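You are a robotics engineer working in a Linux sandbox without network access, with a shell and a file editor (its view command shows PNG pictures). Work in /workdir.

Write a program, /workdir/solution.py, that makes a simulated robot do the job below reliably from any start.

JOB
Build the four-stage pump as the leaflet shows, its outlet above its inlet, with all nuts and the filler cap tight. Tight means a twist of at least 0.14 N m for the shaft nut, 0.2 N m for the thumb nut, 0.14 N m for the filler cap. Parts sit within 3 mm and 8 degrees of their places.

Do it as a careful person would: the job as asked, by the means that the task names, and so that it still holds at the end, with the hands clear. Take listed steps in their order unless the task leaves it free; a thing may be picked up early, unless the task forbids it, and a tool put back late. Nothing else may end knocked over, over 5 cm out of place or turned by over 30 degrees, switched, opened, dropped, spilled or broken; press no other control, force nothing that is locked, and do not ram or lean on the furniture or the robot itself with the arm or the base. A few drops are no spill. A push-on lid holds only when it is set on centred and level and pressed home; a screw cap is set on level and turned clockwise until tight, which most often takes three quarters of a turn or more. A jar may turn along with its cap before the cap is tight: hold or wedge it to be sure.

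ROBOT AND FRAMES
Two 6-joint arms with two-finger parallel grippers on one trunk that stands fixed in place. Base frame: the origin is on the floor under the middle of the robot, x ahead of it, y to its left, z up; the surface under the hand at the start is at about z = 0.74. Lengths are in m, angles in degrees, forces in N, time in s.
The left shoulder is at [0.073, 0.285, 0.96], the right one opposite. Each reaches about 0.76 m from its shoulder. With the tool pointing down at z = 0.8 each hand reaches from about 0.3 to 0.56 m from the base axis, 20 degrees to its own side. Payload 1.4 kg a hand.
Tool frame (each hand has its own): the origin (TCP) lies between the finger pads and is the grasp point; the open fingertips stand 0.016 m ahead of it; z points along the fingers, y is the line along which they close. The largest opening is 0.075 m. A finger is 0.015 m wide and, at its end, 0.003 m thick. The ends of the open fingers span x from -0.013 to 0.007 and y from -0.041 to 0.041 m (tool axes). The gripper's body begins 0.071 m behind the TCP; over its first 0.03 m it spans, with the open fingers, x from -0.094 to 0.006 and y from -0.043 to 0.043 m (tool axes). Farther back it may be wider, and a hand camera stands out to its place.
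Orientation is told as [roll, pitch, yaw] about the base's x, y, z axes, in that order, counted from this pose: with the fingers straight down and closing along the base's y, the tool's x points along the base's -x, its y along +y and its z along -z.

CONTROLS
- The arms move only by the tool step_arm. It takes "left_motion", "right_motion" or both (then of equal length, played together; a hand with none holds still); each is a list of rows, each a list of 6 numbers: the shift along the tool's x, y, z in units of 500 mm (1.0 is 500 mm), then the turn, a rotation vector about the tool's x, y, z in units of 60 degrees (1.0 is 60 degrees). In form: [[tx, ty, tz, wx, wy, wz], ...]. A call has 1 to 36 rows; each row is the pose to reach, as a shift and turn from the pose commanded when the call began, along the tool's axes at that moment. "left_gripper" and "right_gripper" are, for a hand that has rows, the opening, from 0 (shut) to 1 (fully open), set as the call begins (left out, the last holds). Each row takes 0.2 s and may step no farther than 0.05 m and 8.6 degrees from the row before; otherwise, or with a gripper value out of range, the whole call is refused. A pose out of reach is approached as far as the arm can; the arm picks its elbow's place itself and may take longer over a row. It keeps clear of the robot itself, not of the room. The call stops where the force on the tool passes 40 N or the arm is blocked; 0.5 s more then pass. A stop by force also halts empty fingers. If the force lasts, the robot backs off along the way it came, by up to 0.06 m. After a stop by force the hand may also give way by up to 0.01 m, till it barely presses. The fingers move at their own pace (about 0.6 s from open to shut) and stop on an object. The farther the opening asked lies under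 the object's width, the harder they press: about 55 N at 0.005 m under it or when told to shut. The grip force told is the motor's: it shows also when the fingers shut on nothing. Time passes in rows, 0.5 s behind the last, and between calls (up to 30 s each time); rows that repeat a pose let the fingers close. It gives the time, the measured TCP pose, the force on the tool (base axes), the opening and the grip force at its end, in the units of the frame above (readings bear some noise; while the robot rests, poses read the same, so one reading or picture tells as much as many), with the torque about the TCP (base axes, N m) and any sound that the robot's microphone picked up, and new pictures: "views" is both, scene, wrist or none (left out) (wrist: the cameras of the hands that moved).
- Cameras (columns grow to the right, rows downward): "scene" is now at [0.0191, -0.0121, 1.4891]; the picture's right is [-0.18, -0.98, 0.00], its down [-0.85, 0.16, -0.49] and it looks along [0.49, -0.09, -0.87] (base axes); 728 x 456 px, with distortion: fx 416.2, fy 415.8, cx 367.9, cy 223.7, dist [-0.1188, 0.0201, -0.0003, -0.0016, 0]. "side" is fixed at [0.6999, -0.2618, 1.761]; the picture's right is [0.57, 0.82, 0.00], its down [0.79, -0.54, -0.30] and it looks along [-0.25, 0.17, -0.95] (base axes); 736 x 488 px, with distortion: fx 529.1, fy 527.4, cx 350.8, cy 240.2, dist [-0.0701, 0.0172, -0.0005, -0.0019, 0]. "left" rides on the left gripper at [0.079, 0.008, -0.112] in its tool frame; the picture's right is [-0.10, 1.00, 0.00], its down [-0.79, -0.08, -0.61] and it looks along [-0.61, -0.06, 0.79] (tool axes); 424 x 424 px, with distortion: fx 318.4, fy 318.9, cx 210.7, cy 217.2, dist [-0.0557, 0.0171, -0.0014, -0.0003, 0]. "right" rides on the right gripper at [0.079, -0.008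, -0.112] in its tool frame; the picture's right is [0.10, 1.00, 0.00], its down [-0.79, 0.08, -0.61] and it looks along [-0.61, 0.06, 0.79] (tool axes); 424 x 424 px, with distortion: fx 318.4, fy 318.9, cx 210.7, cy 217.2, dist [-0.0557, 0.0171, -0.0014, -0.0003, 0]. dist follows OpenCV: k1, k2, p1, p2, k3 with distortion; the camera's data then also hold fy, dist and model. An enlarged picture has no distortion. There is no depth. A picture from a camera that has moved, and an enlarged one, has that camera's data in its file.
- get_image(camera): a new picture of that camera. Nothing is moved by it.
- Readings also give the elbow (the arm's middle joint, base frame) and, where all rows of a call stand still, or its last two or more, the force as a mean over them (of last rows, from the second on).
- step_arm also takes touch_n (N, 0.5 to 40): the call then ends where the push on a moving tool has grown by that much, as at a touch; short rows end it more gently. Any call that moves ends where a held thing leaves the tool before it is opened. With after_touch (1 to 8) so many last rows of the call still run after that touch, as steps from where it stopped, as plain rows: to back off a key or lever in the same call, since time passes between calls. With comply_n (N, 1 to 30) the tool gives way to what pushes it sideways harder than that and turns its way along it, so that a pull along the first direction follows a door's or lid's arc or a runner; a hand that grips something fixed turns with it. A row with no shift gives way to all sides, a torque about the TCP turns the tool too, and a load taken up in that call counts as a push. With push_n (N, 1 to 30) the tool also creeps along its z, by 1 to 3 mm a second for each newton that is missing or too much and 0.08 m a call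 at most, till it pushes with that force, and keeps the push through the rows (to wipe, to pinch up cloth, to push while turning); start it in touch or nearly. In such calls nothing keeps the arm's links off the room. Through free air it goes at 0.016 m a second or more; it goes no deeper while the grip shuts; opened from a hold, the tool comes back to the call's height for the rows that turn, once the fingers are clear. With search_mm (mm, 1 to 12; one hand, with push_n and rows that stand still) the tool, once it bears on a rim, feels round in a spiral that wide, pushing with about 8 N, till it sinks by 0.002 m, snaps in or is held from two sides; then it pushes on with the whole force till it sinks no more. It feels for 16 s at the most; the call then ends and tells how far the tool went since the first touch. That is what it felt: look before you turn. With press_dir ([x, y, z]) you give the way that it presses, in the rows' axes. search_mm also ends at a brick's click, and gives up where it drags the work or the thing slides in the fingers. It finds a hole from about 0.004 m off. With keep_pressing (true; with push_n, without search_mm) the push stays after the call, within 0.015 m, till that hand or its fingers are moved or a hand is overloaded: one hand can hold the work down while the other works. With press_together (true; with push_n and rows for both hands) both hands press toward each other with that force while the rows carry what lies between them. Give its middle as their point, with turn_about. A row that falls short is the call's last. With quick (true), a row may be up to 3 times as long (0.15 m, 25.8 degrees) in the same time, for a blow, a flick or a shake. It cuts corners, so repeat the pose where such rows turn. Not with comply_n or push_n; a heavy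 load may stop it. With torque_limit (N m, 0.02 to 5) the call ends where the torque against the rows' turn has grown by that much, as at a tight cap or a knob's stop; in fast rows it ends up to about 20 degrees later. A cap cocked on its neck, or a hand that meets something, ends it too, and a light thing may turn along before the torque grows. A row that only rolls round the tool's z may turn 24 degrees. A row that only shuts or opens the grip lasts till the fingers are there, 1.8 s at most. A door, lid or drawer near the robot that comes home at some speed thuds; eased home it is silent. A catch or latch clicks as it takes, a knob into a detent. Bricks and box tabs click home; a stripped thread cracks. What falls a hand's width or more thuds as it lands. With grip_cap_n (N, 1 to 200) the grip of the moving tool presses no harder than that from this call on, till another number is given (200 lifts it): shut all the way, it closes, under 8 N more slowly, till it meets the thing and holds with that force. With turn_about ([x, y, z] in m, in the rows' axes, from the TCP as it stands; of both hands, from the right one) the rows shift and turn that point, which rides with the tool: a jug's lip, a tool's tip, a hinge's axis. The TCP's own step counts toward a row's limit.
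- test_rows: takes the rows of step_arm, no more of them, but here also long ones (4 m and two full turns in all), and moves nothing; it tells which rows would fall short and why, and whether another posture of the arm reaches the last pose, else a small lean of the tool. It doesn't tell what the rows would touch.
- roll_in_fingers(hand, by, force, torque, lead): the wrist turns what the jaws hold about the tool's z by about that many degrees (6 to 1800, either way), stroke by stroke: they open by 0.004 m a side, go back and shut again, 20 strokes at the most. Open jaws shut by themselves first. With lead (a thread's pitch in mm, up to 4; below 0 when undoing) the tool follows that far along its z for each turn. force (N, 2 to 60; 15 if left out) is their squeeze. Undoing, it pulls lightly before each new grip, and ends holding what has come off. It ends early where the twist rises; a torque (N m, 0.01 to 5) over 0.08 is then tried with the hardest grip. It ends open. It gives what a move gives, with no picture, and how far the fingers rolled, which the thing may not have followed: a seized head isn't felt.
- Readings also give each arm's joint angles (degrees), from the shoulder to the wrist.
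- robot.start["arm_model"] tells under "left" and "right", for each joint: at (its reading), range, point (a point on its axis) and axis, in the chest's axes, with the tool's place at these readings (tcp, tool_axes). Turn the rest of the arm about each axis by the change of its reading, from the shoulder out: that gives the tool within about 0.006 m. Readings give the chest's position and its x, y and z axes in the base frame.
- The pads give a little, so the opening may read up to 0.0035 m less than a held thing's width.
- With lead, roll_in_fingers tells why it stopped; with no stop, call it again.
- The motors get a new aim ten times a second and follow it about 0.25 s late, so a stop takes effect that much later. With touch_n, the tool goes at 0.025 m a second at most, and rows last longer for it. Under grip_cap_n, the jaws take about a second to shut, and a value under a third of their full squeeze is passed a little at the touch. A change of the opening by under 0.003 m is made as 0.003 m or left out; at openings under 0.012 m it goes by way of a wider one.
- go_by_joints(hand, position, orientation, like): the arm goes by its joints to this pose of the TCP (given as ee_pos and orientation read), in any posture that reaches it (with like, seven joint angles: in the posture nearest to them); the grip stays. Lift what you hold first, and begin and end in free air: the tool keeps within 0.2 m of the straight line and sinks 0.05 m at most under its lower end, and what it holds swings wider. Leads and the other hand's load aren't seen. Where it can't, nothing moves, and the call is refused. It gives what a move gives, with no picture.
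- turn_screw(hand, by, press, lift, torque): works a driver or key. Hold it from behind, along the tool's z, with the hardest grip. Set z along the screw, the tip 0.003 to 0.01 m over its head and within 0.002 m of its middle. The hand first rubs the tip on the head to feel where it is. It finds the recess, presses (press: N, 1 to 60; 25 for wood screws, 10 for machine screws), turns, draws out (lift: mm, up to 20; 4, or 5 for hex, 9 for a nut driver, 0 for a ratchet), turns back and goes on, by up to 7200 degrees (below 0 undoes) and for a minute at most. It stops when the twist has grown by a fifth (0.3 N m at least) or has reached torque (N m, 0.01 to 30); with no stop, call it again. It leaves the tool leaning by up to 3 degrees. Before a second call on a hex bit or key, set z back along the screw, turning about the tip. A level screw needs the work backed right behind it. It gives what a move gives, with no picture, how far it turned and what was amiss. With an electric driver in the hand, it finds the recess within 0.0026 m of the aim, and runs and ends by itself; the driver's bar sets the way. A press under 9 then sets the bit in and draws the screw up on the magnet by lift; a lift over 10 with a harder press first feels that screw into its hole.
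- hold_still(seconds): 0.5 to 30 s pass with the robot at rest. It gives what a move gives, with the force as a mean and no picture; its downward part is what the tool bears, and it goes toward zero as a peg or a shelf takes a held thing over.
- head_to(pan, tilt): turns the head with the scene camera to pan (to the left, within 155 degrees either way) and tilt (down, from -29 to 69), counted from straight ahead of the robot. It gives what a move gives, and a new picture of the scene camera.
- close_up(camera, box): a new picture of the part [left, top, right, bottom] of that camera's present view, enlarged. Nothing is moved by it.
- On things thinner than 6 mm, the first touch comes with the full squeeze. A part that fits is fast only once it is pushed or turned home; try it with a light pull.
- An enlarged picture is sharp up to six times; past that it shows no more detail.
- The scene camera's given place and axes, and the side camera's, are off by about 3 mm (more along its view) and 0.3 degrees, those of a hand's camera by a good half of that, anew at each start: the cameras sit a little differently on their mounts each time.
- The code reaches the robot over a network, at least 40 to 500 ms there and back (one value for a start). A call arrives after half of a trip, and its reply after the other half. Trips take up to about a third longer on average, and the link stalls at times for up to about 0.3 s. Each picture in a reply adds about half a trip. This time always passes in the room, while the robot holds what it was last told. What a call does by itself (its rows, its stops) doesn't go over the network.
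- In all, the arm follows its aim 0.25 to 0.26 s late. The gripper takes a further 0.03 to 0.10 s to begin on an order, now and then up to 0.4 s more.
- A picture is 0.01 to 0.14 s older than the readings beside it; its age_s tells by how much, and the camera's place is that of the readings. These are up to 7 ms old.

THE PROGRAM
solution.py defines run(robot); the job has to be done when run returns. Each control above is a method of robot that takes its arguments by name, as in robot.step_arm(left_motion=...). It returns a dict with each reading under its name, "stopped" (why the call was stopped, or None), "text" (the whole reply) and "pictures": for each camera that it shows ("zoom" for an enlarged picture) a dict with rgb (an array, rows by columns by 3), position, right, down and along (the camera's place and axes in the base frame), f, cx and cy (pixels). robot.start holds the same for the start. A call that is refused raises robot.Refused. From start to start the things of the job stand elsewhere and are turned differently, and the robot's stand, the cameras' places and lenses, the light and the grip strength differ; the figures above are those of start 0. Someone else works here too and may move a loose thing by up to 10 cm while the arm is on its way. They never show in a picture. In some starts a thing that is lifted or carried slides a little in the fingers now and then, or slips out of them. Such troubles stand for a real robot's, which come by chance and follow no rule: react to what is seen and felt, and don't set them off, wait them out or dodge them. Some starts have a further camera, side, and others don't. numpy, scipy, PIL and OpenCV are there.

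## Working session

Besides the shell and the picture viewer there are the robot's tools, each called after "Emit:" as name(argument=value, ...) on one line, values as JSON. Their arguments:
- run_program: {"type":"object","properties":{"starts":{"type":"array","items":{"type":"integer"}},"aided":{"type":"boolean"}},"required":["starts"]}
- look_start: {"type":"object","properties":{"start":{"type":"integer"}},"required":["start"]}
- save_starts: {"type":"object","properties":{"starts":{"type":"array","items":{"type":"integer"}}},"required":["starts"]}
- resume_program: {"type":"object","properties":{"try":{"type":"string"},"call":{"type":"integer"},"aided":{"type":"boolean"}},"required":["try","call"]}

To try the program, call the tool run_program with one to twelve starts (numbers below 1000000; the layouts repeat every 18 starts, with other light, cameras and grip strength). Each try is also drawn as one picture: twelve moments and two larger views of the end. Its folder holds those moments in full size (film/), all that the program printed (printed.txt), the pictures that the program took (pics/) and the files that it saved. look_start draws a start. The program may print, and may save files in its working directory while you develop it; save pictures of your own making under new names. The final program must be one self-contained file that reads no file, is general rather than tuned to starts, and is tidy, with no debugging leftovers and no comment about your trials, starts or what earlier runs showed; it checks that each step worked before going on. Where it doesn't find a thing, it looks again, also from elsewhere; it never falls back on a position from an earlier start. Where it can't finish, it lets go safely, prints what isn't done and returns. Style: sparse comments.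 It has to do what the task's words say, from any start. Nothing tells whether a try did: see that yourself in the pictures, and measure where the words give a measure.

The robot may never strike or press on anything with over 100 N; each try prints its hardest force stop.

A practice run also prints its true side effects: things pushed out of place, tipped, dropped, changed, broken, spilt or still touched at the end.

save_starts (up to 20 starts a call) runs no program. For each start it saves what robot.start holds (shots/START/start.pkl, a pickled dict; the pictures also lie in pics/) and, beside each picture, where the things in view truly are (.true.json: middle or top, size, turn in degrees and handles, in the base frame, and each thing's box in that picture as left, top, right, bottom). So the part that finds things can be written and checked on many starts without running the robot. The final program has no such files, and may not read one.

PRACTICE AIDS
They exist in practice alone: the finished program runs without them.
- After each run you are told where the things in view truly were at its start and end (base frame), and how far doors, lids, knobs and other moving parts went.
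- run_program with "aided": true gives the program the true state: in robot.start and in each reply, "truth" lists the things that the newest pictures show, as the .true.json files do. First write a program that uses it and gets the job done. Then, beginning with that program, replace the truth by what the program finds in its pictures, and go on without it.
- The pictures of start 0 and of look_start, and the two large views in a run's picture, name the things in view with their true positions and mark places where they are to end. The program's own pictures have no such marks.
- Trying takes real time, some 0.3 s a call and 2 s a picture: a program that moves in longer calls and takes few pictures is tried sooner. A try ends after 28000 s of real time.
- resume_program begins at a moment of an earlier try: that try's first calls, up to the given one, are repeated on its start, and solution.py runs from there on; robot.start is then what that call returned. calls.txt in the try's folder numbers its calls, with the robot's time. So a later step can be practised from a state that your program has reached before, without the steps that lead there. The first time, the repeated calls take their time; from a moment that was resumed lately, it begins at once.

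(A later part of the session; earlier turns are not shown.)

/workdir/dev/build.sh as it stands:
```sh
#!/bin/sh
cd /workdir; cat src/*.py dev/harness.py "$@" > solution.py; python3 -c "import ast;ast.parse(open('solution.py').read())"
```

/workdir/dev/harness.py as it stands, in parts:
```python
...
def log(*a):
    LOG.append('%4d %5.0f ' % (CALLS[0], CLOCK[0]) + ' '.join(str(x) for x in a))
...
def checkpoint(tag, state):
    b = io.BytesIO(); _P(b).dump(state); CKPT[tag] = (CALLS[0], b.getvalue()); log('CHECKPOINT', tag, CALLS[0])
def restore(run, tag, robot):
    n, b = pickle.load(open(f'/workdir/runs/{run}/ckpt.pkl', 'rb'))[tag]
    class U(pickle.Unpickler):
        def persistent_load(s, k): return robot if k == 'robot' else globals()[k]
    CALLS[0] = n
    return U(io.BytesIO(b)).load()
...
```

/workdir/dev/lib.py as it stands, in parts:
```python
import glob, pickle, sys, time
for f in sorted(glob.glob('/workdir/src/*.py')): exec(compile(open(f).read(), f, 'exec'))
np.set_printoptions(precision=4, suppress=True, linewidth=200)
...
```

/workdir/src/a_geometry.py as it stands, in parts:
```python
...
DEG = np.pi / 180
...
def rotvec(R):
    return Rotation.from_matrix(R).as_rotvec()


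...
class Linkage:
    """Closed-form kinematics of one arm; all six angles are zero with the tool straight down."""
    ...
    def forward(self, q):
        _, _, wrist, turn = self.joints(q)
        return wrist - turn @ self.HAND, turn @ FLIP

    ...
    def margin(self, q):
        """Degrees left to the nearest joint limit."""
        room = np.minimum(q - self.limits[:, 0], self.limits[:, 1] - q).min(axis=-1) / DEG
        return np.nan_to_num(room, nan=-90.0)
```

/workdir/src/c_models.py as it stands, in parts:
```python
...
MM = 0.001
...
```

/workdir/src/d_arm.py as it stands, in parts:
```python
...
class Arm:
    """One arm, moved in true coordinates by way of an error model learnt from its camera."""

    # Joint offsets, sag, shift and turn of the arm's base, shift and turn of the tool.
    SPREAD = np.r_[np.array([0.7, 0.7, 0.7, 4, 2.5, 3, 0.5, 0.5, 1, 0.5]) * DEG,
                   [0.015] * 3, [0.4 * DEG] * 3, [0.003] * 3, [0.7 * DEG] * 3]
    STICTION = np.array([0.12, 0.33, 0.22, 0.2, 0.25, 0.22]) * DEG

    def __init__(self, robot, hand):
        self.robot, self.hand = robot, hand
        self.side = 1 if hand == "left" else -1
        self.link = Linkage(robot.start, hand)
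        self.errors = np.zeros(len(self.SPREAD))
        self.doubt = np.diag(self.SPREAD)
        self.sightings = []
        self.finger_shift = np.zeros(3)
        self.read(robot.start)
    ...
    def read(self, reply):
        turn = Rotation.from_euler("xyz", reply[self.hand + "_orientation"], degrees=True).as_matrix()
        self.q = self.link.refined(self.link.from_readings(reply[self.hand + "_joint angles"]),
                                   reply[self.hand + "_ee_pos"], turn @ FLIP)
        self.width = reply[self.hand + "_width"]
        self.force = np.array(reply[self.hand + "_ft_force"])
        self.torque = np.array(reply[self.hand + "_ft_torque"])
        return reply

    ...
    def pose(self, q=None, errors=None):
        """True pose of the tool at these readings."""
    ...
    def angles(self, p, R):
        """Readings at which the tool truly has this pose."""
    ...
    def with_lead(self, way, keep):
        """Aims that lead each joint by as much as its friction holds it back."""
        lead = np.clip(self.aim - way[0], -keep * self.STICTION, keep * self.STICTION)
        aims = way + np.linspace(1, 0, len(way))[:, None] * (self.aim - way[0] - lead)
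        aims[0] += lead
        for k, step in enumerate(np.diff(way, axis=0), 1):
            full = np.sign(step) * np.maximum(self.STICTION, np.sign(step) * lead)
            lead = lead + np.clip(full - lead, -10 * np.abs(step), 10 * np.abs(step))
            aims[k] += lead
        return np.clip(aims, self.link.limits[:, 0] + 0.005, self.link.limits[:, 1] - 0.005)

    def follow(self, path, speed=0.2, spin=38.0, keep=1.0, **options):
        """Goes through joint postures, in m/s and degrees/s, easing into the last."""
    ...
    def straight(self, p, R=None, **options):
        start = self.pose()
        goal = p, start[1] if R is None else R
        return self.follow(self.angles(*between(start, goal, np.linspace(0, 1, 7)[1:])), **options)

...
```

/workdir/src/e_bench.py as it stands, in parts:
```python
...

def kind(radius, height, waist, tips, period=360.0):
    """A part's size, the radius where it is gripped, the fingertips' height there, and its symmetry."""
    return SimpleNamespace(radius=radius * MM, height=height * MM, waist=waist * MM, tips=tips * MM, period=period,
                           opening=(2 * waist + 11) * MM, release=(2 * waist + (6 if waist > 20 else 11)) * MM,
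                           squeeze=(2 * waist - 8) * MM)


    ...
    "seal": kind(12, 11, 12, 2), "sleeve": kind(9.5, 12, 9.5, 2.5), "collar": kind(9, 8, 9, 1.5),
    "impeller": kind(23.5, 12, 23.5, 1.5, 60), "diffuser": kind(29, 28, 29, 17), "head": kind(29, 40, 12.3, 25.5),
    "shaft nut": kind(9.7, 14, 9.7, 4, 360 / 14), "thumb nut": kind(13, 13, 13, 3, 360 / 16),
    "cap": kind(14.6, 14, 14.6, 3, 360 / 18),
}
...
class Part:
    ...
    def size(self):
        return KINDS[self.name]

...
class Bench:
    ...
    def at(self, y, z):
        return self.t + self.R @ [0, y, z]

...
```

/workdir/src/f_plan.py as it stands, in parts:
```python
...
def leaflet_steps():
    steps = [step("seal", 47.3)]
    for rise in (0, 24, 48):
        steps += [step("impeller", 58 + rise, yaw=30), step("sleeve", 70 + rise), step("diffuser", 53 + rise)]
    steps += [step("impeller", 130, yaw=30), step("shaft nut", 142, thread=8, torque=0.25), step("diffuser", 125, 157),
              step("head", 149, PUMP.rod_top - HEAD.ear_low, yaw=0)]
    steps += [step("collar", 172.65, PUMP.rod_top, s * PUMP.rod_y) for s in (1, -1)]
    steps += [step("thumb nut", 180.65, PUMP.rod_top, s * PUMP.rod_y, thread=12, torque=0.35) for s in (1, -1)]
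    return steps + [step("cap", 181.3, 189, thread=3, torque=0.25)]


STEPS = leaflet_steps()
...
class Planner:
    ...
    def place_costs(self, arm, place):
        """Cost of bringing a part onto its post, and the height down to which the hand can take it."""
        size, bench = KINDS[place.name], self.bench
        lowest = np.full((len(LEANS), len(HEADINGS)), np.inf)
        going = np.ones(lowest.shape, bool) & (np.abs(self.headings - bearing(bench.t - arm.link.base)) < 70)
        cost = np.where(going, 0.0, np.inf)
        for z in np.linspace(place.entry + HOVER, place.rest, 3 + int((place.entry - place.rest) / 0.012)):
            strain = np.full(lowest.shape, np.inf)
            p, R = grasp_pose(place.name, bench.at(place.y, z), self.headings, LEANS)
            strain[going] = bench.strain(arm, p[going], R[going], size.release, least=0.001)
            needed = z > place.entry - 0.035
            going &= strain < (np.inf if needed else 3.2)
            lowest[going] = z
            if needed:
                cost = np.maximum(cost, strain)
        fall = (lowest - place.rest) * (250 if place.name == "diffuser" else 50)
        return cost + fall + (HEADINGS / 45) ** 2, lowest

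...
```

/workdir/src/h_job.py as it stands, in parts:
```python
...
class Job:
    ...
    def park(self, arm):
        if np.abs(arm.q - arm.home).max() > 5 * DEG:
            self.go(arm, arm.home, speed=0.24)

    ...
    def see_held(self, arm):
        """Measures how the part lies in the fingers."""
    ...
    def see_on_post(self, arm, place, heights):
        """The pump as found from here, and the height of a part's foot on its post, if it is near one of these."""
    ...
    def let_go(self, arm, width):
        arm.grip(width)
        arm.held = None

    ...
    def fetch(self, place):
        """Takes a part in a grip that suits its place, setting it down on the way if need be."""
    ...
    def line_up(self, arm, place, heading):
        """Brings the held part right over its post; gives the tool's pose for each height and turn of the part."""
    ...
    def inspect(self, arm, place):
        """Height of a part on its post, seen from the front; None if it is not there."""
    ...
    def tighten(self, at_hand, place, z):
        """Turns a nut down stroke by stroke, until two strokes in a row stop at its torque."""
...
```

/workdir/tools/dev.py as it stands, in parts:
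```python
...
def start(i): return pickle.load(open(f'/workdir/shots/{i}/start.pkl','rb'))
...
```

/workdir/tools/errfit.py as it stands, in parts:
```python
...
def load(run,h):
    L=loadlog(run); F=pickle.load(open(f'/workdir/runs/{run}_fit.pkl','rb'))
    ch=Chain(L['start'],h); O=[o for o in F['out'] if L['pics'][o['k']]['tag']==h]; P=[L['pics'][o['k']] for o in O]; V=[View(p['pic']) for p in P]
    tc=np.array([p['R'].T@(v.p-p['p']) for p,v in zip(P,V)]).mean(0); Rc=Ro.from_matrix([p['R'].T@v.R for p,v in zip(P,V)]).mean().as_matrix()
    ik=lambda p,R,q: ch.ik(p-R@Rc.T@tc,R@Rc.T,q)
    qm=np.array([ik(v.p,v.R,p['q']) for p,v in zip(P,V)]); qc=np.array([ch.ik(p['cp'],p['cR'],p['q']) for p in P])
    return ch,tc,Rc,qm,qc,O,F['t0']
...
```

Emit:
resume_program(try="019_start0", call=531, aided=true)

```text
start 0: the program ran to its end; ended at 1049 s after 202 calls; force stops 0; side effects: none; picture: runs/023_start0/film.png
truly, at the start (base frame, m): shaft seal middle [0.38, -0.219, 0.749], turned -79.0 degrees; impeller middle [0.674, -0.286, 0.746], turned -144.0 degrees; shaft sleeve middle [0.39, -0.271, 0.75], turned -79.0 degrees; diffuser middle [0.345, -0.001, 0.754], turned -63.0 degrees; impeller middle [0.548, -0.261, 0.746], turned 38.0 degrees; shaft sleeve middle [0.401, -0.323, 0.75], turned -79.0 degrees; diffuser middle [0.521, 0.19, 0.754], turned 155.0 degrees; impeller middle [0.608, -0.175, 0.746], turned 96.0 degrees; shaft sleeve middle [0.411, -0.375, 0.75], turned -79.0 degrees; diffuser middle [0.513, 0.092, 0.754], turned -82.0 degrees; impeller middle [0.589, -0.388, 0.746], turned 178.0 degrees; diffuser middle [0.639, 0.125, 0.754], turned 162.0 degrees; outlet head middle [0.349, 0.17, 0.76], turned -122.0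 degrees; rod collar middle [0.326, -0.23, 0.748], turned -79.0 degrees; rod collar middle [0.336, -0.282, 0.748], turned -79.0 degrees; shaft nut middle [0.422, -0.427, 0.751], turned -79.0 degrees
truly, at the end (base frame, m): impeller middle [0.489, -0.05, 0.875], turned -93.0 degrees; diffuser middle [0.489, -0.05, 0.806], turned -50.0 degrees; diffuser middle [0.489, -0.05, 0.854], turned 113.0 degrees; diffuser middle [0.489, -0.05, 0.83], turned -120.0 degrees; diffuser middle [0.49, -0.05, 0.878], turned 177.0 degrees; outlet head middle [0.481, -0.05, 0.908], turned -90.0 degrees; rod collar middle [0.489, 0.0, 0.916], turned -84.0 degrees; rod collar middle [0.489, -0.1, 0.916], turned -84.0 degrees; shaft nut middle [0.49, -0.05, 0.888], turned -70.0 degrees; thumb nut middle [0.49, 0.0, 0.934], turned -84.0 degrees; thumb nut middle [0.357, -0.386, 0.751], turned -79.0 degrees; filler cap middle [0.368, -0.438, 0.751], turned -79.0 degrees; pump foot middle [0.49, -0.05, 0.842], turned -90.0 degrees; pump leaflet middle [0.805, 0.015, 0.873], turned -95.0 degrees; blue kitting tray middle [0.374, -0.329, 0.746], turned -79.0 degrees
calls 733 real 229 cpu 9
```

```bash
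cd /workdir; d=$(ls -d runs/*/ | tail -1); cut -c1-200 $d/log.txt | grep -v " go "
```

```text
 532   779 [('diffuser', array([0.64, 0.12, 0.74])), ('head', array([0.35, 0.17, 0.74])), ('collar', array([ 0.32, -0.23,  0.74])), ('collar', array([ 0.33, -0.28,  0.74])), ('thumb nut', array([ 0.35
 535   788 sight diffuser 0.74 [6.48 0.34 0.84] [  0.18  -0.14 162.01]
 535   788 plan diffuser left {'cost': 2.991, 'lean': 55.0, 'pick': -15.07, 'place': -0.07, 'lowest': 0.125}
 537   791 sight diffuser 0.72 [-0.95 -0.21  0.52] [  0.71  -0.06 161.95]
 542   798 gripped diffuser miss 0.3 width 56.8 [0.45 0.2  0.33] [ 0.4  0.6 -0.4]
 545   803 held diffuser 0.70 [-1.37  0.15 -1.21] [ 0.01 -0.97 -0.01]
 546   803 pump 0.63 [-1.04  0.12  1.29] [-0.17 -0.05  0.07]
 551   811 lined up 1.2
 552   811 held diffuser 0.72 [ 0.04  0.01 -0.08] [-0.01  0.    0.01]
 553   811 pump 0.63 [0.15 1.56 2.24] [-0.26  0.08  0.14]
 555   814 lined up 0.7
 556   814 held diffuser 0.72 [ 0.03  0.   -0.03] [ 0.    0.   -0.01]
 557   814 pump 0.63 [0.49 1.73 1.77] [-0.23  0.07  0.14]
 559   818 lined up 0.8
 560   819 lower 154.0 [0.46 1.22 0.53] [ 0.6 -1.3  2.1]
 561   820 lower 147.0 [ 0.6   1.13 -1.14] [-0.8  0.7  0.4]
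 562   822 lower 145.0 [-0.58 -0.2  -0.52] [ 6.7 -7.4 -0.5]
 563   823 lower 139.0 [ 0.49  1.14 -0.11] [-1.1  0.9  0.5]
 564   824 lower 135.0 [-0.21  1.4   0.7 ] [-0.6 -0.4  0.5]
 565   826 lower 131.0 [0.28 0.27 4.05] [-0.7  0.3  1.9]
 567   833 wiggled [-0.37  0.61 -1.45] [-2.5  5.1 -0.9]
 568   835 lower 123.0 [0.8  1.15 3.54] [-0.5 -1.4  1.9]
 571   839 pump 0.61 [0.29 1.74 0.73] [0.03 0.05 0.01]
 572   839 on post diffuser 0.66 [  0.35   0.4  125.35] [ 0.18  0.57 -0.06]
 572   839 CHECKPOINT 12 572
 574   842 sight head 0.76 [13.   -2.33  1.79] [  0.01   0.09 -31.84]
 574   842 plan head left {'cost': 0.479, 'lean': 35.0, 'pick': -31.841, 'place': -0.07, 'lowest': 0.149}
 576   844 sight head 0.70 [-0.71 -0.88 -0.66] [  0.25   0.23 -31.68]
 584   856 gripped head miss 2.2 width 23.0 [ 1.93 -0.82  1.21] [-0.4  0.3  3. ]
 587   861 held head 0.69 [ 0.   -0.02 -0.57] [-0.12  0.57 -0.09]
 588   861 pump 0.72 [1.36 2.56 1.1 ] [-0.04  0.24 -0.05]
 593   869 lined up 4.8
 594   869 held head 0.68 [ 0.03  0.03 -0.03] [ 0.65 -0.07  0.26]
 595   869 pump 0.73 [0.33 0.47 1.42] [-0.04  0.16 -0.12]
 600   878 lined up 9.8
 601   878 held head 0.69 [ 0.08 -0.07 -0.08] [-0.33  0.31 -0.2 ]
 602   878 pump 0.72 [1.36 1.5  1.69] [-0.08  0.18 -0.06]
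 607   885 lined up 3.8
 608   887 lower 180.0 [-0.68  0.51 -5.3 ] [-2.6  2.6 -2.9]
 609   888 lower 173.0 [-0.88 -0.26 -9.51] [ 3.  -3.4 -1.3]
 610   889 lower 169.0 [ -0.8   -0.29 -11.95] [ 3.  -3.7 -1.4]
 611   890 lower 165.1 [ -0.71   0.09 -11.12] [ 11.7 -11.8   0.6]
 612   892 lower 159.0 [-0.86  0.08 -8.66] [-0.3  0.2 -1.4]
 613   893 lower 157.0 [-0.56  0.47 -6.62] [ 4.  -2.3 -0.3]
 614   894 lower 147.0 [-0.88  0.63  3.  ] [ 3.2 -3.4  2.1]
 617   898 pump 0.42 [0.55 1.2  0.4 ] [ 0.05  0.06 -0.05]
 618   898 on post head 0.71 [ -0.36   0.57 149.12] [-0.03 -0.07 -0.2 ]
 618   898 CHECKPOINT 13 618
 621   906 sight collar 0.84 [ 2.46 -0.76  1.77] [ -0.11  -0.05 -79.01]
 621   906 plan collar right {'cost': 4.102, 'lean': 22.5, 'pick': 14.93, 'place': 9.93, 'lowest': 0.173}
 623   908 sight collar 0.87 [0.03 0.39 0.53] [ -0.06  -0.1  -79.02]
 630   917 gripped collar miss 0.9 width 16.9 [-1.29 -0.64  0.1 ] [-0.3 -0.2  0. ]
 633   922 held collar 0.74 [0.56 0.11 0.14] [ 0.16  0.   -0.07]
 634   922 pump 0.67 [ 0.65 -1.09 -0.78] [-0.08  0.03 -0.24]
 639   931 lined up 1.3
 640   931 held collar 0.74 [ 0.01 -0.01  0.02] [-0.02  0.06  0.01]
 641   931 pump 0.68 [ 0.99 -0.01  0.27] [-0.07 -0.02 -0.21]
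 646   940 lined up 2.3
 647   940 held collar 0.73 [-0.    0.01 -0.04] [-0.04 -0.07  0.02]
 648   940 pump 0.69 [-0.06  1.96  0.24] [-0.11 -0.04 -0.11]
 653   949 lined up 0.9
 654   951 lower 194.2 [ 0.58 -0.25  1.99] [5.1 3.7 3. ]
 655   952 lower 192.6 [ 0.   -0.21 -5.04] [5.8 4.9 2.2]
 656   953 lower 187.2 [ 0.54 -0.93 -0.34] [-1.2 -1.  -0.9]
 657   955 lower 182.7 [-0.41  0.47 -0.57] [3.7 1.8 1.3]
 658   956 lower 179.2 [ 1.04 -1.36  0.9 ] [6.3 5.8 2.2]
 659   957 lower 170.7 [-0.13  0.3   2.4 ] [2.6 2.3 2.2]
 662   961 pump 0.62 [ 1.37 -0.66  0.22] [ 0.08 -0.02 -0.13]
 663   961 on post collar 0.82 [ -0.18  50.45 173.5 ] [ 0.13 -0.08 -0.2 ]
 663   961 CHECKPOINT 14 663
 665   964 sight collar 0.77 [ 3.57 -1.4   2.13] [ -0.12  -0.16 -79.04]
 665   964 plan collar right {'cost': 4.022, 'lean': 20.0, 'pick': 4.93, 'place': -0.07, 'lowest': 0.173}
 667   966 sight collar 0.82 [-0.55  0.24  0.14] [ -0.25  -0.12 -79.03]
 670   970 gripped collar miss 0.6 width 16.8 [-0.15  0.7  -0.14] [0.5 0.8 1.2]
 673   974 held collar 0.74 [0.11 0.05 0.33] [ 0.21 -0.21 -0.07]
 674   974 pump 0.66 [ 0.52 -0.13 -0.19] [-0.2  -0.06 -0.2 ]
 679   983 lined up 1.2
 680   983 held collar 0.76 [-0.08 -0.02  0.14] [ 0.1  -0.03 -0.03]
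 681   983 pump 0.63 [-0.46  1.53  0.  ] [-0.24 -0.09 -0.12]
 685   990 lined up 0.9
 686   990 held collar 0.76 [ 0.02 -0.01 -0.04] [ 0.01 -0.05 -0.  ]
 687   990 pump 0.64 [-0.83  1.7  -0.01] [-0.27 -0.07 -0.09]
 688   991 lower 194.2 [0.48 1.28 1.61] [8.5 3.8 3.2]
 689   993 lower 192.6 [ 0.57 -0.49 -0.02] [3.  1.2 0.2]
 690   994 lower 187.2 [ 0.77 -0.47 -0.35] [11.8  6.6  3.3]
 691   995 lower 182.7 [ 0.68 -0.5   1.94] [-0.1 -0.3 -0.5]
 692   996 lower 179.2 [0.64 0.21 0.11] [ 2.8  1.7 -0.2]
 693   998 lower 170.7 [ 0.4  -0.23  2.14] [3.  1.4 2.2]
 696  1001 pump 0.57 [ 1.15 -1.15  0.  ] [-0.01 -0.06 -0.03]
 697  1001 on post collar 0.78 [ -0.46 -49.8  173.26] [-0.06 -0.21 -0.1 ]
 697  1001 CHECKPOINT 15 697
 699  1004 sight thumb nut 0.67 [ 4.52 -1.18  1.72] [-0.22 -0.03  0.23]
 699  1004 plan thumb nut right {'cost': 0.733, 'lean': 25.0, 'pick': -5.07, 'place': -0.07, 'lowest': 0.193}
 701  1006 sight thumb nut 0.71 [-0.88  0.77  0.57] [-0.45  0.22  0.08]
 708  1017 gripped thumb nut miss 2.1 width 24.2 [ 0.96 -1.29  1.22] [ 0.8  1.2 -0.3]
 711  1022 held thumb nut 0.77 [ 0.15  0.   -0.54] [0.72 0.05 0.05]
 712  1022 pump 0.68 [0.39 1.63 0.5 ] [-0.14 -0.09 -0.07]
 717  1031 lined up 1.6
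 718  1031 held thumb nut 0.78 [ 0.09 -0.05 -0.14] [0.19 0.06 0.22]
 719  1031 pump 0.68 [0.8  1.03 0.35] [-0.08  0.   -0.17]
 724  1040 lined up 1.0
 725  1040 held thumb nut 0.78 [ 0.02  0.01 -0.02] [0.01 0.03 0.14]
 726  1040 pump 0.69 [0.36 1.69 0.28] [-0.13 -0.02 -0.1 ]
 727  1042 lined up 0.7
 728  1043 lower 190.7 [ 0.97  0.17 -0.87] [4.  3.3 1.4]
 728  1043 first turn 10 z 189.8
 732  1048 pump 0.68 [ 1.09 -0.84  0.23] [ 0.02 -0.04 -0.06]
 733  1048 on post thumb nut 0.62 [  0.67  50.36 189.68] [ 0.09  0.3  -3.97]
 733  1048 CHECKPOINT on 733
```

```bash
cd /workdir; cat > /tmp/a.py <<'E'
exec(open('/workdir/dev/lib.py').read())
np.set_printoptions(precision=2)
M=pickle.load(open('runs/023_start0/moves.pkl','rb'))
s=pickle.load(open('shots/0/start.pkl','rb')); L={h:Linkage(s,h) for h in('left','right')}
for c,h,a0,q0,goal,aim,q,sp,kp,held in M:
    if 577<=c<=614 or 640<=c<=659:
        l=L[h]; print(c,h[0],held,'bend %.0f'%(q[2]/DEG+76.2),'q',(q/DEG).round(0),'aim-q',(aim-q)/DEG,'dp',((l.forward(aim)[0]-l.forward(q)[0])*1e3).round(1))
E
python3 /tmp/a.py
```

```text
577 l None bend 131 q [-23.  11.  54. -99.  -4.  -9.] aim-q [-0.59  0.33 -0.13 -0.4   0.48  0.18] dp [ 0.6 -2.5 -0.5]
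578 l None bend 131 q [ -23.   11.   55. -100.   -4.   -9.] aim-q [-0.47  0.01  0.05  0.01  0.47  0.14] dp [-1.  -1.1 -0.3]
579 l None bend 133 q [ -23.   15.   56. -105.   -4.   -9.] aim-q [-0.29  0.67  0.58 -1.28  0.48  0.11] dp [-1.6  0.4 -3.7]
580 l None bend 132 q [ -23.   16.   56. -105.   -4.   -9.] aim-q [-0.29  0.72  0.05 -0.81  0.48  0.11] dp [ 0.3 -0.5 -2.7]
581 l None bend 132 q [ -23.   16.   56. -106.   -4.   -9.] aim-q [-0.27  0.79  0.43 -0.71  0.45  0.16] dp [-2.9  0.9 -4.7]
582 l None bend 132 q [ -23.   16.   56. -106.   -4.   -9.] aim-q [-0.35  0.87  0.35 -0.12  0.5   0.18] dp [-4.9  1.4 -5.8]
583 l None bend 133 q [ -23.   16.   56. -107.   -4.   -9.] aim-q [-0.28  0.91  0.38  0.29  0.42  0.15] dp [-6.6  2.4 -6.8]
585 l head bend 131 q [-23.  10.  55. -97.  -4.  -9.] aim-q [-0.38 -0.57 -0.22 -1.66  0.25  0.1 ] dp [ 8.3 -5.1  6.8]
586 l head bend 8 q [-44.  59. -69. -16.  25.  36.] aim-q [-0.13 -1.    1.88 -1.95  0.69 -0.26] dp [ 2.8 -1.5  2.2]
589 l head bend 21 q [-44.  53. -56. -25.  25.  36.] aim-q [-0.16 -0.17 -0.83  0.24  0.81 -0.33] dp [1.3 0.1 6.5]
590 l head bend 18 q [-44.  54. -58. -23.  25.  36.] aim-q [ 0.01 -1.35  0.95 -1.78  0.79 -0.15] dp [ 4.4 -1.  10.2]
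591 l head bend 19 q [-44.  53. -57. -23.  25.  36.] aim-q [-0.2  -1.48  0.95 -1.7   1.12  0.18] dp [ 3.4 -1.8 11.5]
592 l head bend 19 q [-44.  53. -57. -23.  25.  35.] aim-q [-0.29 -1.44  0.93 -1.79  1.28 -0.14] dp [ 3.5 -2.1 11.5]
593 l head bend 19 q [-44.  53. -57. -23.  25.  36.] aim-q [-0.38 -1.39  1.01 -2.05  1.29  0.19] dp [ 3.5 -3.6 10.9]
596 l head bend 16 q [-44.  56. -61. -21.  26.  36.] aim-q [-0.37 -0.13 -0.69  0.29  1.03  0.22] dp [-0.1 -1.   5.4]
597 l head bend 13 q [-45.  57. -64. -20.  26.  36.] aim-q [-0.46 -2.27  1.78 -1.4   1.2   0.2 ] dp [-0.2 -1.5 14.1]
598 l head bend 16 q [-45.  56. -60. -22.  26.  36.] aim-q [-0.51 -1.38 -0.06 -0.39  1.2   0.03] dp [-0.1 -2.1 14.6]
599 l head bend 16 q [-45.  55. -61. -21.  26.  36.] aim-q [-0.34 -1.41 -0.09 -1.34  0.98  0.08] dp [ 3.2 -3.9 16.1]
600 l head bend 12 q [-44.  58. -64. -19.  26.  36.] aim-q [-0.31 -1.94  2.3  -2.39  0.97  0.  ] dp [ 2.3 -2.7  9.4]
603 l head bend 17 q [-44.  56. -60. -22.  26.  36.] aim-q [-0.11 -2.43  1.77 -1.41  0.49 -0.29] dp [ 0.7 -0.1 15. ]
604 l head bend 19 q [-44.  55. -58. -23.  26.  36.] aim-q [-0.2  -1.9   0.45 -0.69  0.94 -0.12] dp [ 1.3 -0.1 16.8]
605 l head bend 18 q [-44.  54. -58. -22.  26.  36.] aim-q [-0.33 -1.33 -0.1  -1.2   1.17  0.27] dp [ 3.2 -3.2 15.3]
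606 l head bend 17 q [-44.  54. -59. -22.  26.  36.] aim-q [-0.42 -1.77  0.96 -2.03  1.2   0.28] dp [ 3.1 -4.2 14.8]
607 l head bend 18 q [-44.  54. -59. -22.  26.  36.] aim-q [-0.42 -1.61  1.26 -1.86  1.26  0.18] dp [ 2.2 -3.  11.4]
608 l head bend 21 q [-44.  54. -55. -25.  26.  36.] aim-q [-0.24 -1.44  1.46 -1.3   0.71 -0.19] dp [ 0.5 -0.8  7.5]
609 l head bend 23 q [-44.  54. -53. -27.  26.  36.] aim-q [-0.18 -2.45  2.55 -2.03  0.7  -0.09] dp [ 0.7 -0.3 11.6]
610 l head bend 25 q [-44.  53. -51. -28.  26.  36.] aim-q [-0.19 -2.37  1.85 -1.47  0.75 -0.27] dp [ 0.6  0.1 14. ]
611 l head bend 28 q [-44.  53. -48. -30.  26.  36.] aim-q [-0.2  -1.81  0.91 -0.81  0.69 -0.3 ] dp [ 0.5 -0.3 13.2]
612 l head bend 30 q [-44.  52. -46. -32.  26.  36.] aim-q [-0.21 -1.57  0.96 -0.9   0.73 -0.3 ] dp [ 0.7 -0.3 10.8]
613 l head bend 30 q [-44.  52. -46. -32.  26.  36.] aim-q [-0.26 -1.6   1.46 -1.32  0.74 -0.25] dp [ 0.4 -0.7  8.8]
614 l head bend 34 q [-44.  50. -43. -35.  26.  36.] aim-q [-0.25 -0.39  1.17 -1.33  0.73 -0.24] dp [ 0.7 -1.  -0.7]
642 r collar bend 10 q [ 36.  57. -66. -12. -11. -23.] aim-q [ 0.37 -0.38  1.52 -1.05 -0.48 -0.21] dp [-0.7  2.1 -3.1]
643 r collar bend 9 q [ 37.  58. -67. -12. -11. -23.] aim-q [ 0.26 -0.56  1.44 -0.79 -0.28 -0.15] dp [-1.1  1.2 -1.4]
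644 r collar bend 9 q [ 37.  58. -68. -11. -11. -23.] aim-q [-0.04 -1.39  2.24 -1.34 -0.07 -0.2 ] dp [ 0.3 -0.3  2.3]
645 r collar bend 9 q [ 37.  57. -67. -11. -11. -23.] aim-q [ 0.19 -0.42  1.01 -0.61 -0.09 -0.16] dp [-0.8  1.4 -0.7]
646 r collar bend 14 q [ 37.  55. -62. -14. -11. -23.] aim-q [ 0.1   0.58 -1.58  0.99  0.15 -0.04] dp [-0.8  1.1  1.9]
649 r collar bend 12 q [ 37.  56. -64. -13. -11. -23.] aim-q [ 0.18  1.09 -2.09  0.82 -0.26 -0.22] dp [0.9 2.  0.1]
650 r collar bend 11 q [ 37.  57. -66. -12. -11. -23.] aim-q [ 0.18  0.39 -0.31  0.11 -0.17 -0.22] dp [-0.5  1.3 -2. ]
651 r collar bend 8 q [ 37.  58. -68. -11. -12. -23.] aim-q [ 0.02 -0.76  1.58 -1.02  0.07 -0.12] dp [ 0.1  0.7 -0.3]
652 r collar bend 7 q [ 37.  59. -70. -10. -11. -23.] aim-q [ 0.02 -0.91  2.47 -1.34 -0.05 -0.2 ] dp [-0.4 -0.  -2.9]
653 r collar bend 9 q [ 37.  58. -67. -11. -11. -23.] aim-q [ 0.1   0.07 -0.86  0.2  -0.03 -0.14] dp [0.5 1.5 3.5]
654 r collar bend 17 q [ 37.  54. -59. -16. -11. -23.] aim-q [-0.06  0.4  -0.79  0.55  0.18 -0.11] dp [-0.1 -0.1 -0.1]
655 r collar bend 17 q [ 37.  55. -59. -16. -11. -23.] aim-q [ 0.05 -0.4   0.29  0.02  0.   -0.25] dp [-1.   0.1  2. ]
656 r collar bend 21 q [ 37.  53. -55. -19. -11. -23.] aim-q [-0.03  0.08 -0.66  0.38  0.33 -0.25] dp [-0.2  0.9  2.2]
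657 r collar bend 23 q [ 37.  53. -53. -21. -11. -23.] aim-q [ 0.03 -0.03 -0.49  0.29  0.34 -0.16] dp [-0.5  1.3  2.4]
658 r collar bend 24 q [ 37.  52. -52. -21. -11. -23.] aim-q [ 0.05 -0.16  0.08 -0.07  0.23 -0.06] dp [-0.6  1.   1. ]
659 r collar bend 28 q [ 37.  51. -48. -24. -11. -23.] aim-q [ 0.05  0.09 -0.06 -0.03  0.11 -0.04] dp [-0.2  0.9 -0.5]
```

```bash
cd /workdir; cat > /tmp/a.py <<'E'
exec(open('/workdir/dev/lib.py').read())
np.set_printoptions(precision=3)
s=pickle.load(open('shots/0/start.pkl','rb')); L={h:Linkage(s,h) for h in('left','right')}
def jac(l,q):
    p,R=l.forward(q+np.vstack([np.zeros(6),1e-4*np.eye(6)]))
    return np.c_[p[1:]-p[0],rotvec(R[1:]@R[0].T)].T/1e-4
X=[];Y=[];H={}
for run in sorted(glob.glob('runs/0*/moves.pkl')):
    M=pickle.load(open(run,'rb'))
    try: raw={r[0]:r[2] for r in pickle.load(open(run.replace('moves','raw'),'rb'))}
    except: continue
    for m in M:
        if len(m)<10: continue
        c,h,a0,q0,goal,aim,q,sp,kp,held=m
        if c not in raw or h+'_ft_force' not in raw[c] or raw[c]['stopped']: continue
        J=jac(L[h],q); tau=J.T@np.r_[raw[c][h+'_ft_force'],raw[c][h+'_ft_torque']]
        if q[2]/DEG+76.2>35: X.append(aim-q); Y.append(tau)
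        if np.abs(q-q0).max()>3*DEG and q[2]/DEG+76.2>30: H.setdefault(held,[]).append((aim-q,J[2],np.sign(q-q0)*(np.abs(q-q0)>DEG)))
X=np.array(X);Y=np.array(Y); print(len(X))
for j in range(6):
    A=np.c_[X[:,j],np.ones(len(X))]; k,res,*_=np.linalg.lstsq(A,Y[:,j],rcond=None); print(j,k,np.sqrt(res/len(X)),Y[:,j].std())
for k,v in H.items():
    d=np.array([x[0] for x in v]); Jz=np.array([x[1] for x in v]); sg=np.array([x[2] for x in v])
    r=d-sg*Arm.STICTION
    print(k,len(v),'per joint deg',r.mean(0)/DEG,'lever',Jz.mean(0))
E
python3 /tmp/a.py
```

```text
495
0 [-13.033   0.002] [0.31] 0.3125773386116161
1 [-29.342  -0.019] [0.578] 0.6199600761615915
2 [-38.445  -0.019] [0.989] 1.0177524674538732
3 [-1.83  -0.015] [0.734] 0.7340450980511742
4 [-4.019  0.005] [0.144] 0.14490430962769021
5 [-8.004 -0.004] [0.088] 0.10074269579874251
None 68 per joint deg [-0.003  0.006  0.033 -0.2   -0.013 -0.009] lever [ 0.    -0.403 -0.298 -0.093  0.01  -0.001]
impeller 1 per joint deg [ 0.052  0.361 -0.125 -0.434 -0.166 -0.192] lever [ 0.    -0.476 -0.325 -0.074  0.017  0.002]
shaft nut 34 per joint deg [-0.043  0.338 -0.363  1.471 -0.005 -0.774] lever [ 0.    -0.476 -0.289 -0.039 -0.007  0.001]
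diffuser 2 per joint deg [-0.187 -0.164  0.526 -0.936  0.312 -0.133] lever [ 0.    -0.549 -0.366 -0.144  0.035 -0.002]
head 2 per joint deg [-0.315 -0.15   0.475 -1.496  0.488 -0.072] lever [ 0.    -0.413 -0.289 -0.084  0.02  -0.002]
collar 3 per joint deg [-0.104  0.128  0.109 -0.324  0.229  0.16 ] lever [ 0.    -0.319 -0.233 -0.043 -0.007  0.001]
thumb nut 1 per joint deg [-0.248 -0.068  0.213 -0.284  0.259  0.106] lever [ 0.    -0.266 -0.221 -0.061 -0.005  0.002]
```

```bash
cd /workdir; cat > /tmp/a.py <<'E'
exec(open('/workdir/dev/lib.py').read())
np.set_printoptions(precision=2)
s=pickle.load(open('shots/0/start.pkl','rb')); L={h:Linkage(s,h) for h in('left','right')}
def jac(l,q):
    p,R=l.forward(q+np.vstack([np.zeros(6),1e-4*np.eye(6)]))
    return np.c_[p[1:]-p[0],rotvec(R[1:]@R[0].T)].T/1e-4
D={}
for run in sorted(glob.glob('runs/0*/moves.pkl')):
    for m in pickle.load(open(run,'rb')):
        if len(m)<10: continue
        c,h,a0,q0,goal,aim,q,sp,kp,held=m
        if held=='head' and c>=613 or held=='diffuser' and c>=565 or held=='shaft nut': continue
        l=L[h]; J=jac(l,q); sg=np.clip((q-q0)/(.1*DEG),-1,1)
        W=np.diag([1e3]*3+[57.3*2]*3)@J
        y=W@(aim-q-sg*Arm.STICTION)
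        cols=[W@(J[2]*np.array(k)) for k in ([0,1,1,0,0,0],[0,0,0,1,1,1])]
        D.setdefault(held,[]).append((np.array(cols).T,y,c))
for k,v in D.items():
    A=np.vstack([x[0] for x in v]); y=np.concatenate([x[1] for x in v])
    x=np.linalg.lstsq(A,y,rcond=None)[0]; print(k,len(v),x/DEG,'rms',(y-A@x).reshape(-1,6).std(0),'mean',(y-A@x).reshape(-1,6).mean(0),'raw',y.reshape(-1,6).mean(0))
E
python3 /tmp/a.py
```

```text
None 493 [-0.13  1.28] rms [1.34 1.   2.18 0.4  0.69 0.43] mean [ 0.19  0.03  0.06 -0.01  0.07 -0.06] raw [ 0.33  0.03 -0.33 -0.02  0.   -0.05]
impeller 47 [-0.13  3.3 ] rms [0.84 1.06 2.87 0.37 0.62 0.43] mean [ 0.37 -0.22 -0.04 -0.05  0.24 -0.01] raw [ 0.8   0.12 -0.55  0.09  0.11  0.04]
sleeve 27 [-0.02  2.2 ] rms [1.04 0.93 1.72 0.41 0.53 0.43] mean [ 0.17  0.31 -0.02  0.07  0.22  0.21] raw [ 0.63  0.43  0.04  0.11 -0.01  0.18]
diffuser 42 [0.27 1.97] rms [1.07 1.1  1.85 0.37 0.56 0.37] mean [-0.14 -0.4  -0.16  0.13 -0.26  0.07] raw [ 0.9  -0.61  2.16 -0.06 -0.99  0.08]
head 22 [1.52 6.02] rms [1.56 1.58 3.36 0.83 1.02 0.34] mean [-0.57 -0.24 -0.03  0.67 -1.    0.02] raw [ 2.17 -1.77 10.41 -1.32 -3.76  0.22]
collar 40 [-0.02 -0.04] rms [0.89 1.11 2.11 0.49 0.62 0.37] mean [-0.12  0.26 -0.07  0.1  -0.12 -0.07] raw [-0.15  0.25 -0.18  0.08 -0.09 -0.07]
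thumb nut 15 [0.27 0.84] rms [0.81 0.79 1.91 0.56 0.46 0.37] mean [-0.22  0.37 -0.06  0.15 -0.18  0.02] raw [ 0.16  0.55  1.53  0.42 -0.61  0.01]
```

```bash
cd /workdir; python3 - <<'E'
def sub(f,*pairs):
    s=open('/workdir/src/'+f).read()
    for a,b in pairs:
        assert s.count(a)==1,(f,a,s.count(a))
        s=s.replace(a,b)
    open('/workdir/src/'+f,'w').write(s)
sub('a_geometry.py',('''        """Degrees left to the nearest joint limit."""
        room = np.minimum(q - self.limits[:, 0], self.limits[:, 1] - q).min(axis=-1) / DEG
        return np.nan_to_num(room, nan=-90.0)''','''        """Degrees left to the nearest joint limit; a nearly straight elbow counts as one."""
        room = np.minimum(q - self.limits[:, 0], self.limits[:, 1] - q).min(axis=-1)
        bend = q[..., 2] + np.arctan2(*self.FORE)
        return np.nan_to_num(np.minimum(room, (bend - 9 * DEG) / 4) / DEG, nan=-90.0)'''))
sub('d_arm.py',('''    STICTION = np.array([0.12, 0.33, 0.22, 0.2, 0.25, 0.22]) * DEG
''','''    STICTION = np.array([0.12, 0.33, 0.22, 0.2, 0.25, 0.22]) * DEG
    STIFFNESS = np.array([80, 80, 80, 15, 15, 15])
'''),('''        """Aims that lead each joint by as much as its friction holds it back."""
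''','''        """Aims that lead each joint by as much as its friction and the load hold it back."""
        if self.held:
            heights = self.link.forward(way[:, None] + 1e-3 * np.vstack([np.zeros(6), np.eye(6)]))[0][..., 2]
            way = way + (heights[:, 1:] - heights[:, :1]) / 1e-3 * self.held.size.weight / self.STIFFNESS
'''))
sub('e_bench.py',('def kind(radius, height, waist, tips, period=360.0):','def kind(radius, height, waist, tips, period=360.0, weight=0.0):'),
('''                           squeeze=(2 * waist - 8) * MM)''','''                           squeeze=(2 * waist - 8) * MM, weight=weight)'''),
('kind(29, 28, 29, 17)','kind(29, 28, 29, 17, weight=0.45)'),('kind(29, 40, 12.3, 25.5)','kind(29, 40, 12.3, 26.5, weight=2.1)'),
('kind(13, 13, 13, 3, 360 / 16)','kind(13, 13, 13, 3, 360 / 16, 0.3)'),('kind(14.6, 14, 14.6, 3, 360 / 18)','kind(14.6, 14, 14.6, 3, 360 / 18, 0.3)'))
sub('f_plan.py',('''        cost = np.where(going, 0.0, np.inf)
''','''        strains = []
'''),('''                cost = np.maximum(cost, strain)
''','''                strains.append(strain)
'''),('return cost + fall +','return 2 * np.mean(strains, axis=0) + fall +'),('thread=12','thread=8.5'),('180.65','181'),('172.65','173'))
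E
cat > /tmp/main.py <<'E'
def main(robot):
    job, arm, z = restore('023_start0', 'on', robot)
    b = job.bench; place = STEPS[16]
    arm, ok = job.tighten(arm, place, z); log('tight', ok)
    z = job.inspect(arm, place)
    b.built.append(Part(place.name, b.at(place.y, place.seat), b.R))
    checkpoint(16, job)
    place = STEPS[18]
    plan = job.fetch(place); arm = plan.arm
    pose_at = job.line_up(arm, place, plan.place)
    checkpoint('cap', (job, plan))
    for z in np.arange(.190, .176, -.002):
        arm.straight(*pose_at(z), speed=.03); lag = arm.pose()[0] - pose_at(z)[0]; log('cap', z, lag * 1e3, arm.force)
        if lag[2] > .004: break
    job.see_held(arm)
    z = z + lag[2]
    arm.follow([arm.angles(*pose_at(z - 0.0015, -a)) for a in np.linspace(0, 20, 10)[1:]], spin=30, torque_limit=place.torque)
    job.let_go(arm, .04)
    z = job.see_on_post(arm, place, [z])[1] or z
    arm, ok = job.tighten(arm, place, z); log('tight', ok)
    z = job.inspect(arm, place)
    b.built.append(Part(place.name, b.at(place.y, place.seat), b.R))
    checkpoint(18, job)
    job.park(arm)
E
dev/build.sh dev/common.py /tmp/main.py
```

```text
(no output)
```

Emit:
resume_program(try="023_start0", call=733, aided=true)

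```text
start 0: the program ran to its end; ended at 1525 s after 222 calls; force stops 0; side effects: none; picture: runs/024_start0/film.png
truly, at the start (base frame, m): shaft seal middle [0.38, -0.219, 0.749], turned -79.0 degrees; impeller middle [0.674, -0.286, 0.746], turned -144.0 degrees; shaft sleeve middle [0.39, -0.271, 0.75], turned -79.0 degrees; diffuser middle [0.345, -0.001, 0.754], turned -63.0 degrees; impeller middle [0.548, -0.261, 0.746], turned 38.0 degrees; shaft sleeve middle [0.401, -0.323, 0.75], turned -79.0 degrees; diffuser middle [0.521, 0.19, 0.754], turned 155.0 degrees; impeller middle [0.608, -0.175, 0.746], turned 96.0 degrees; shaft sleeve middle [0.411, -0.375, 0.75], turned -79.0 degrees; diffuser middle [0.513, 0.092, 0.754], turned -82.0 degrees; impeller middle [0.589, -0.388, 0.746], turned 178.0 degrees; diffuser middle [0.639, 0.125, 0.754], turned 162.0 degrees; outlet head middle [0.349, 0.17, 0.76], turned -122.0 degrees; rod collar middle [0.326, -0.23, 0.748], turned -79.0 degrees; rod collar middle [0.336, -0.282, 0.748], turned -79.0 degrees; shaft nut middle [0.422, -0.427, 0.751], turned -79.0 degrees
truly, at the end (base frame, m): impeller middle [0.49, -0.05, 0.875], turned -94.0 degrees; diffuser middle [0.49, -0.05, 0.806], turned -52.0 degrees; diffuser middle [0.49, -0.051, 0.854], turned 112.0 degrees; diffuser middle [0.49, -0.05, 0.83], turned -121.0 degrees; diffuser middle [0.49, -0.051, 0.878], turned 176.0 degrees; outlet head middle [0.482, -0.05, 0.911], turned -92.0 degrees; rod collar middle [0.492, 0.001, 0.913], turned -89.0 degrees; rod collar middle [0.488, -0.1, 0.925], turned -86.0 degrees; shaft nut middle [0.49, -0.05, 0.888], turned -70.0 degrees; thumb nut middle [0.492, 0.0,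 0.925], turned 133.0 degrees; thumb nut middle [0.357, -0.386, 0.751], turned -79.0 degrees; filler cap middle [0.49, -0.048, 0.93], turned -62.0 degrees; blue kitting tray middle [0.374, -0.329, 0.746], turned -79.0 degrees
calls 955 real 769 cpu 14
```

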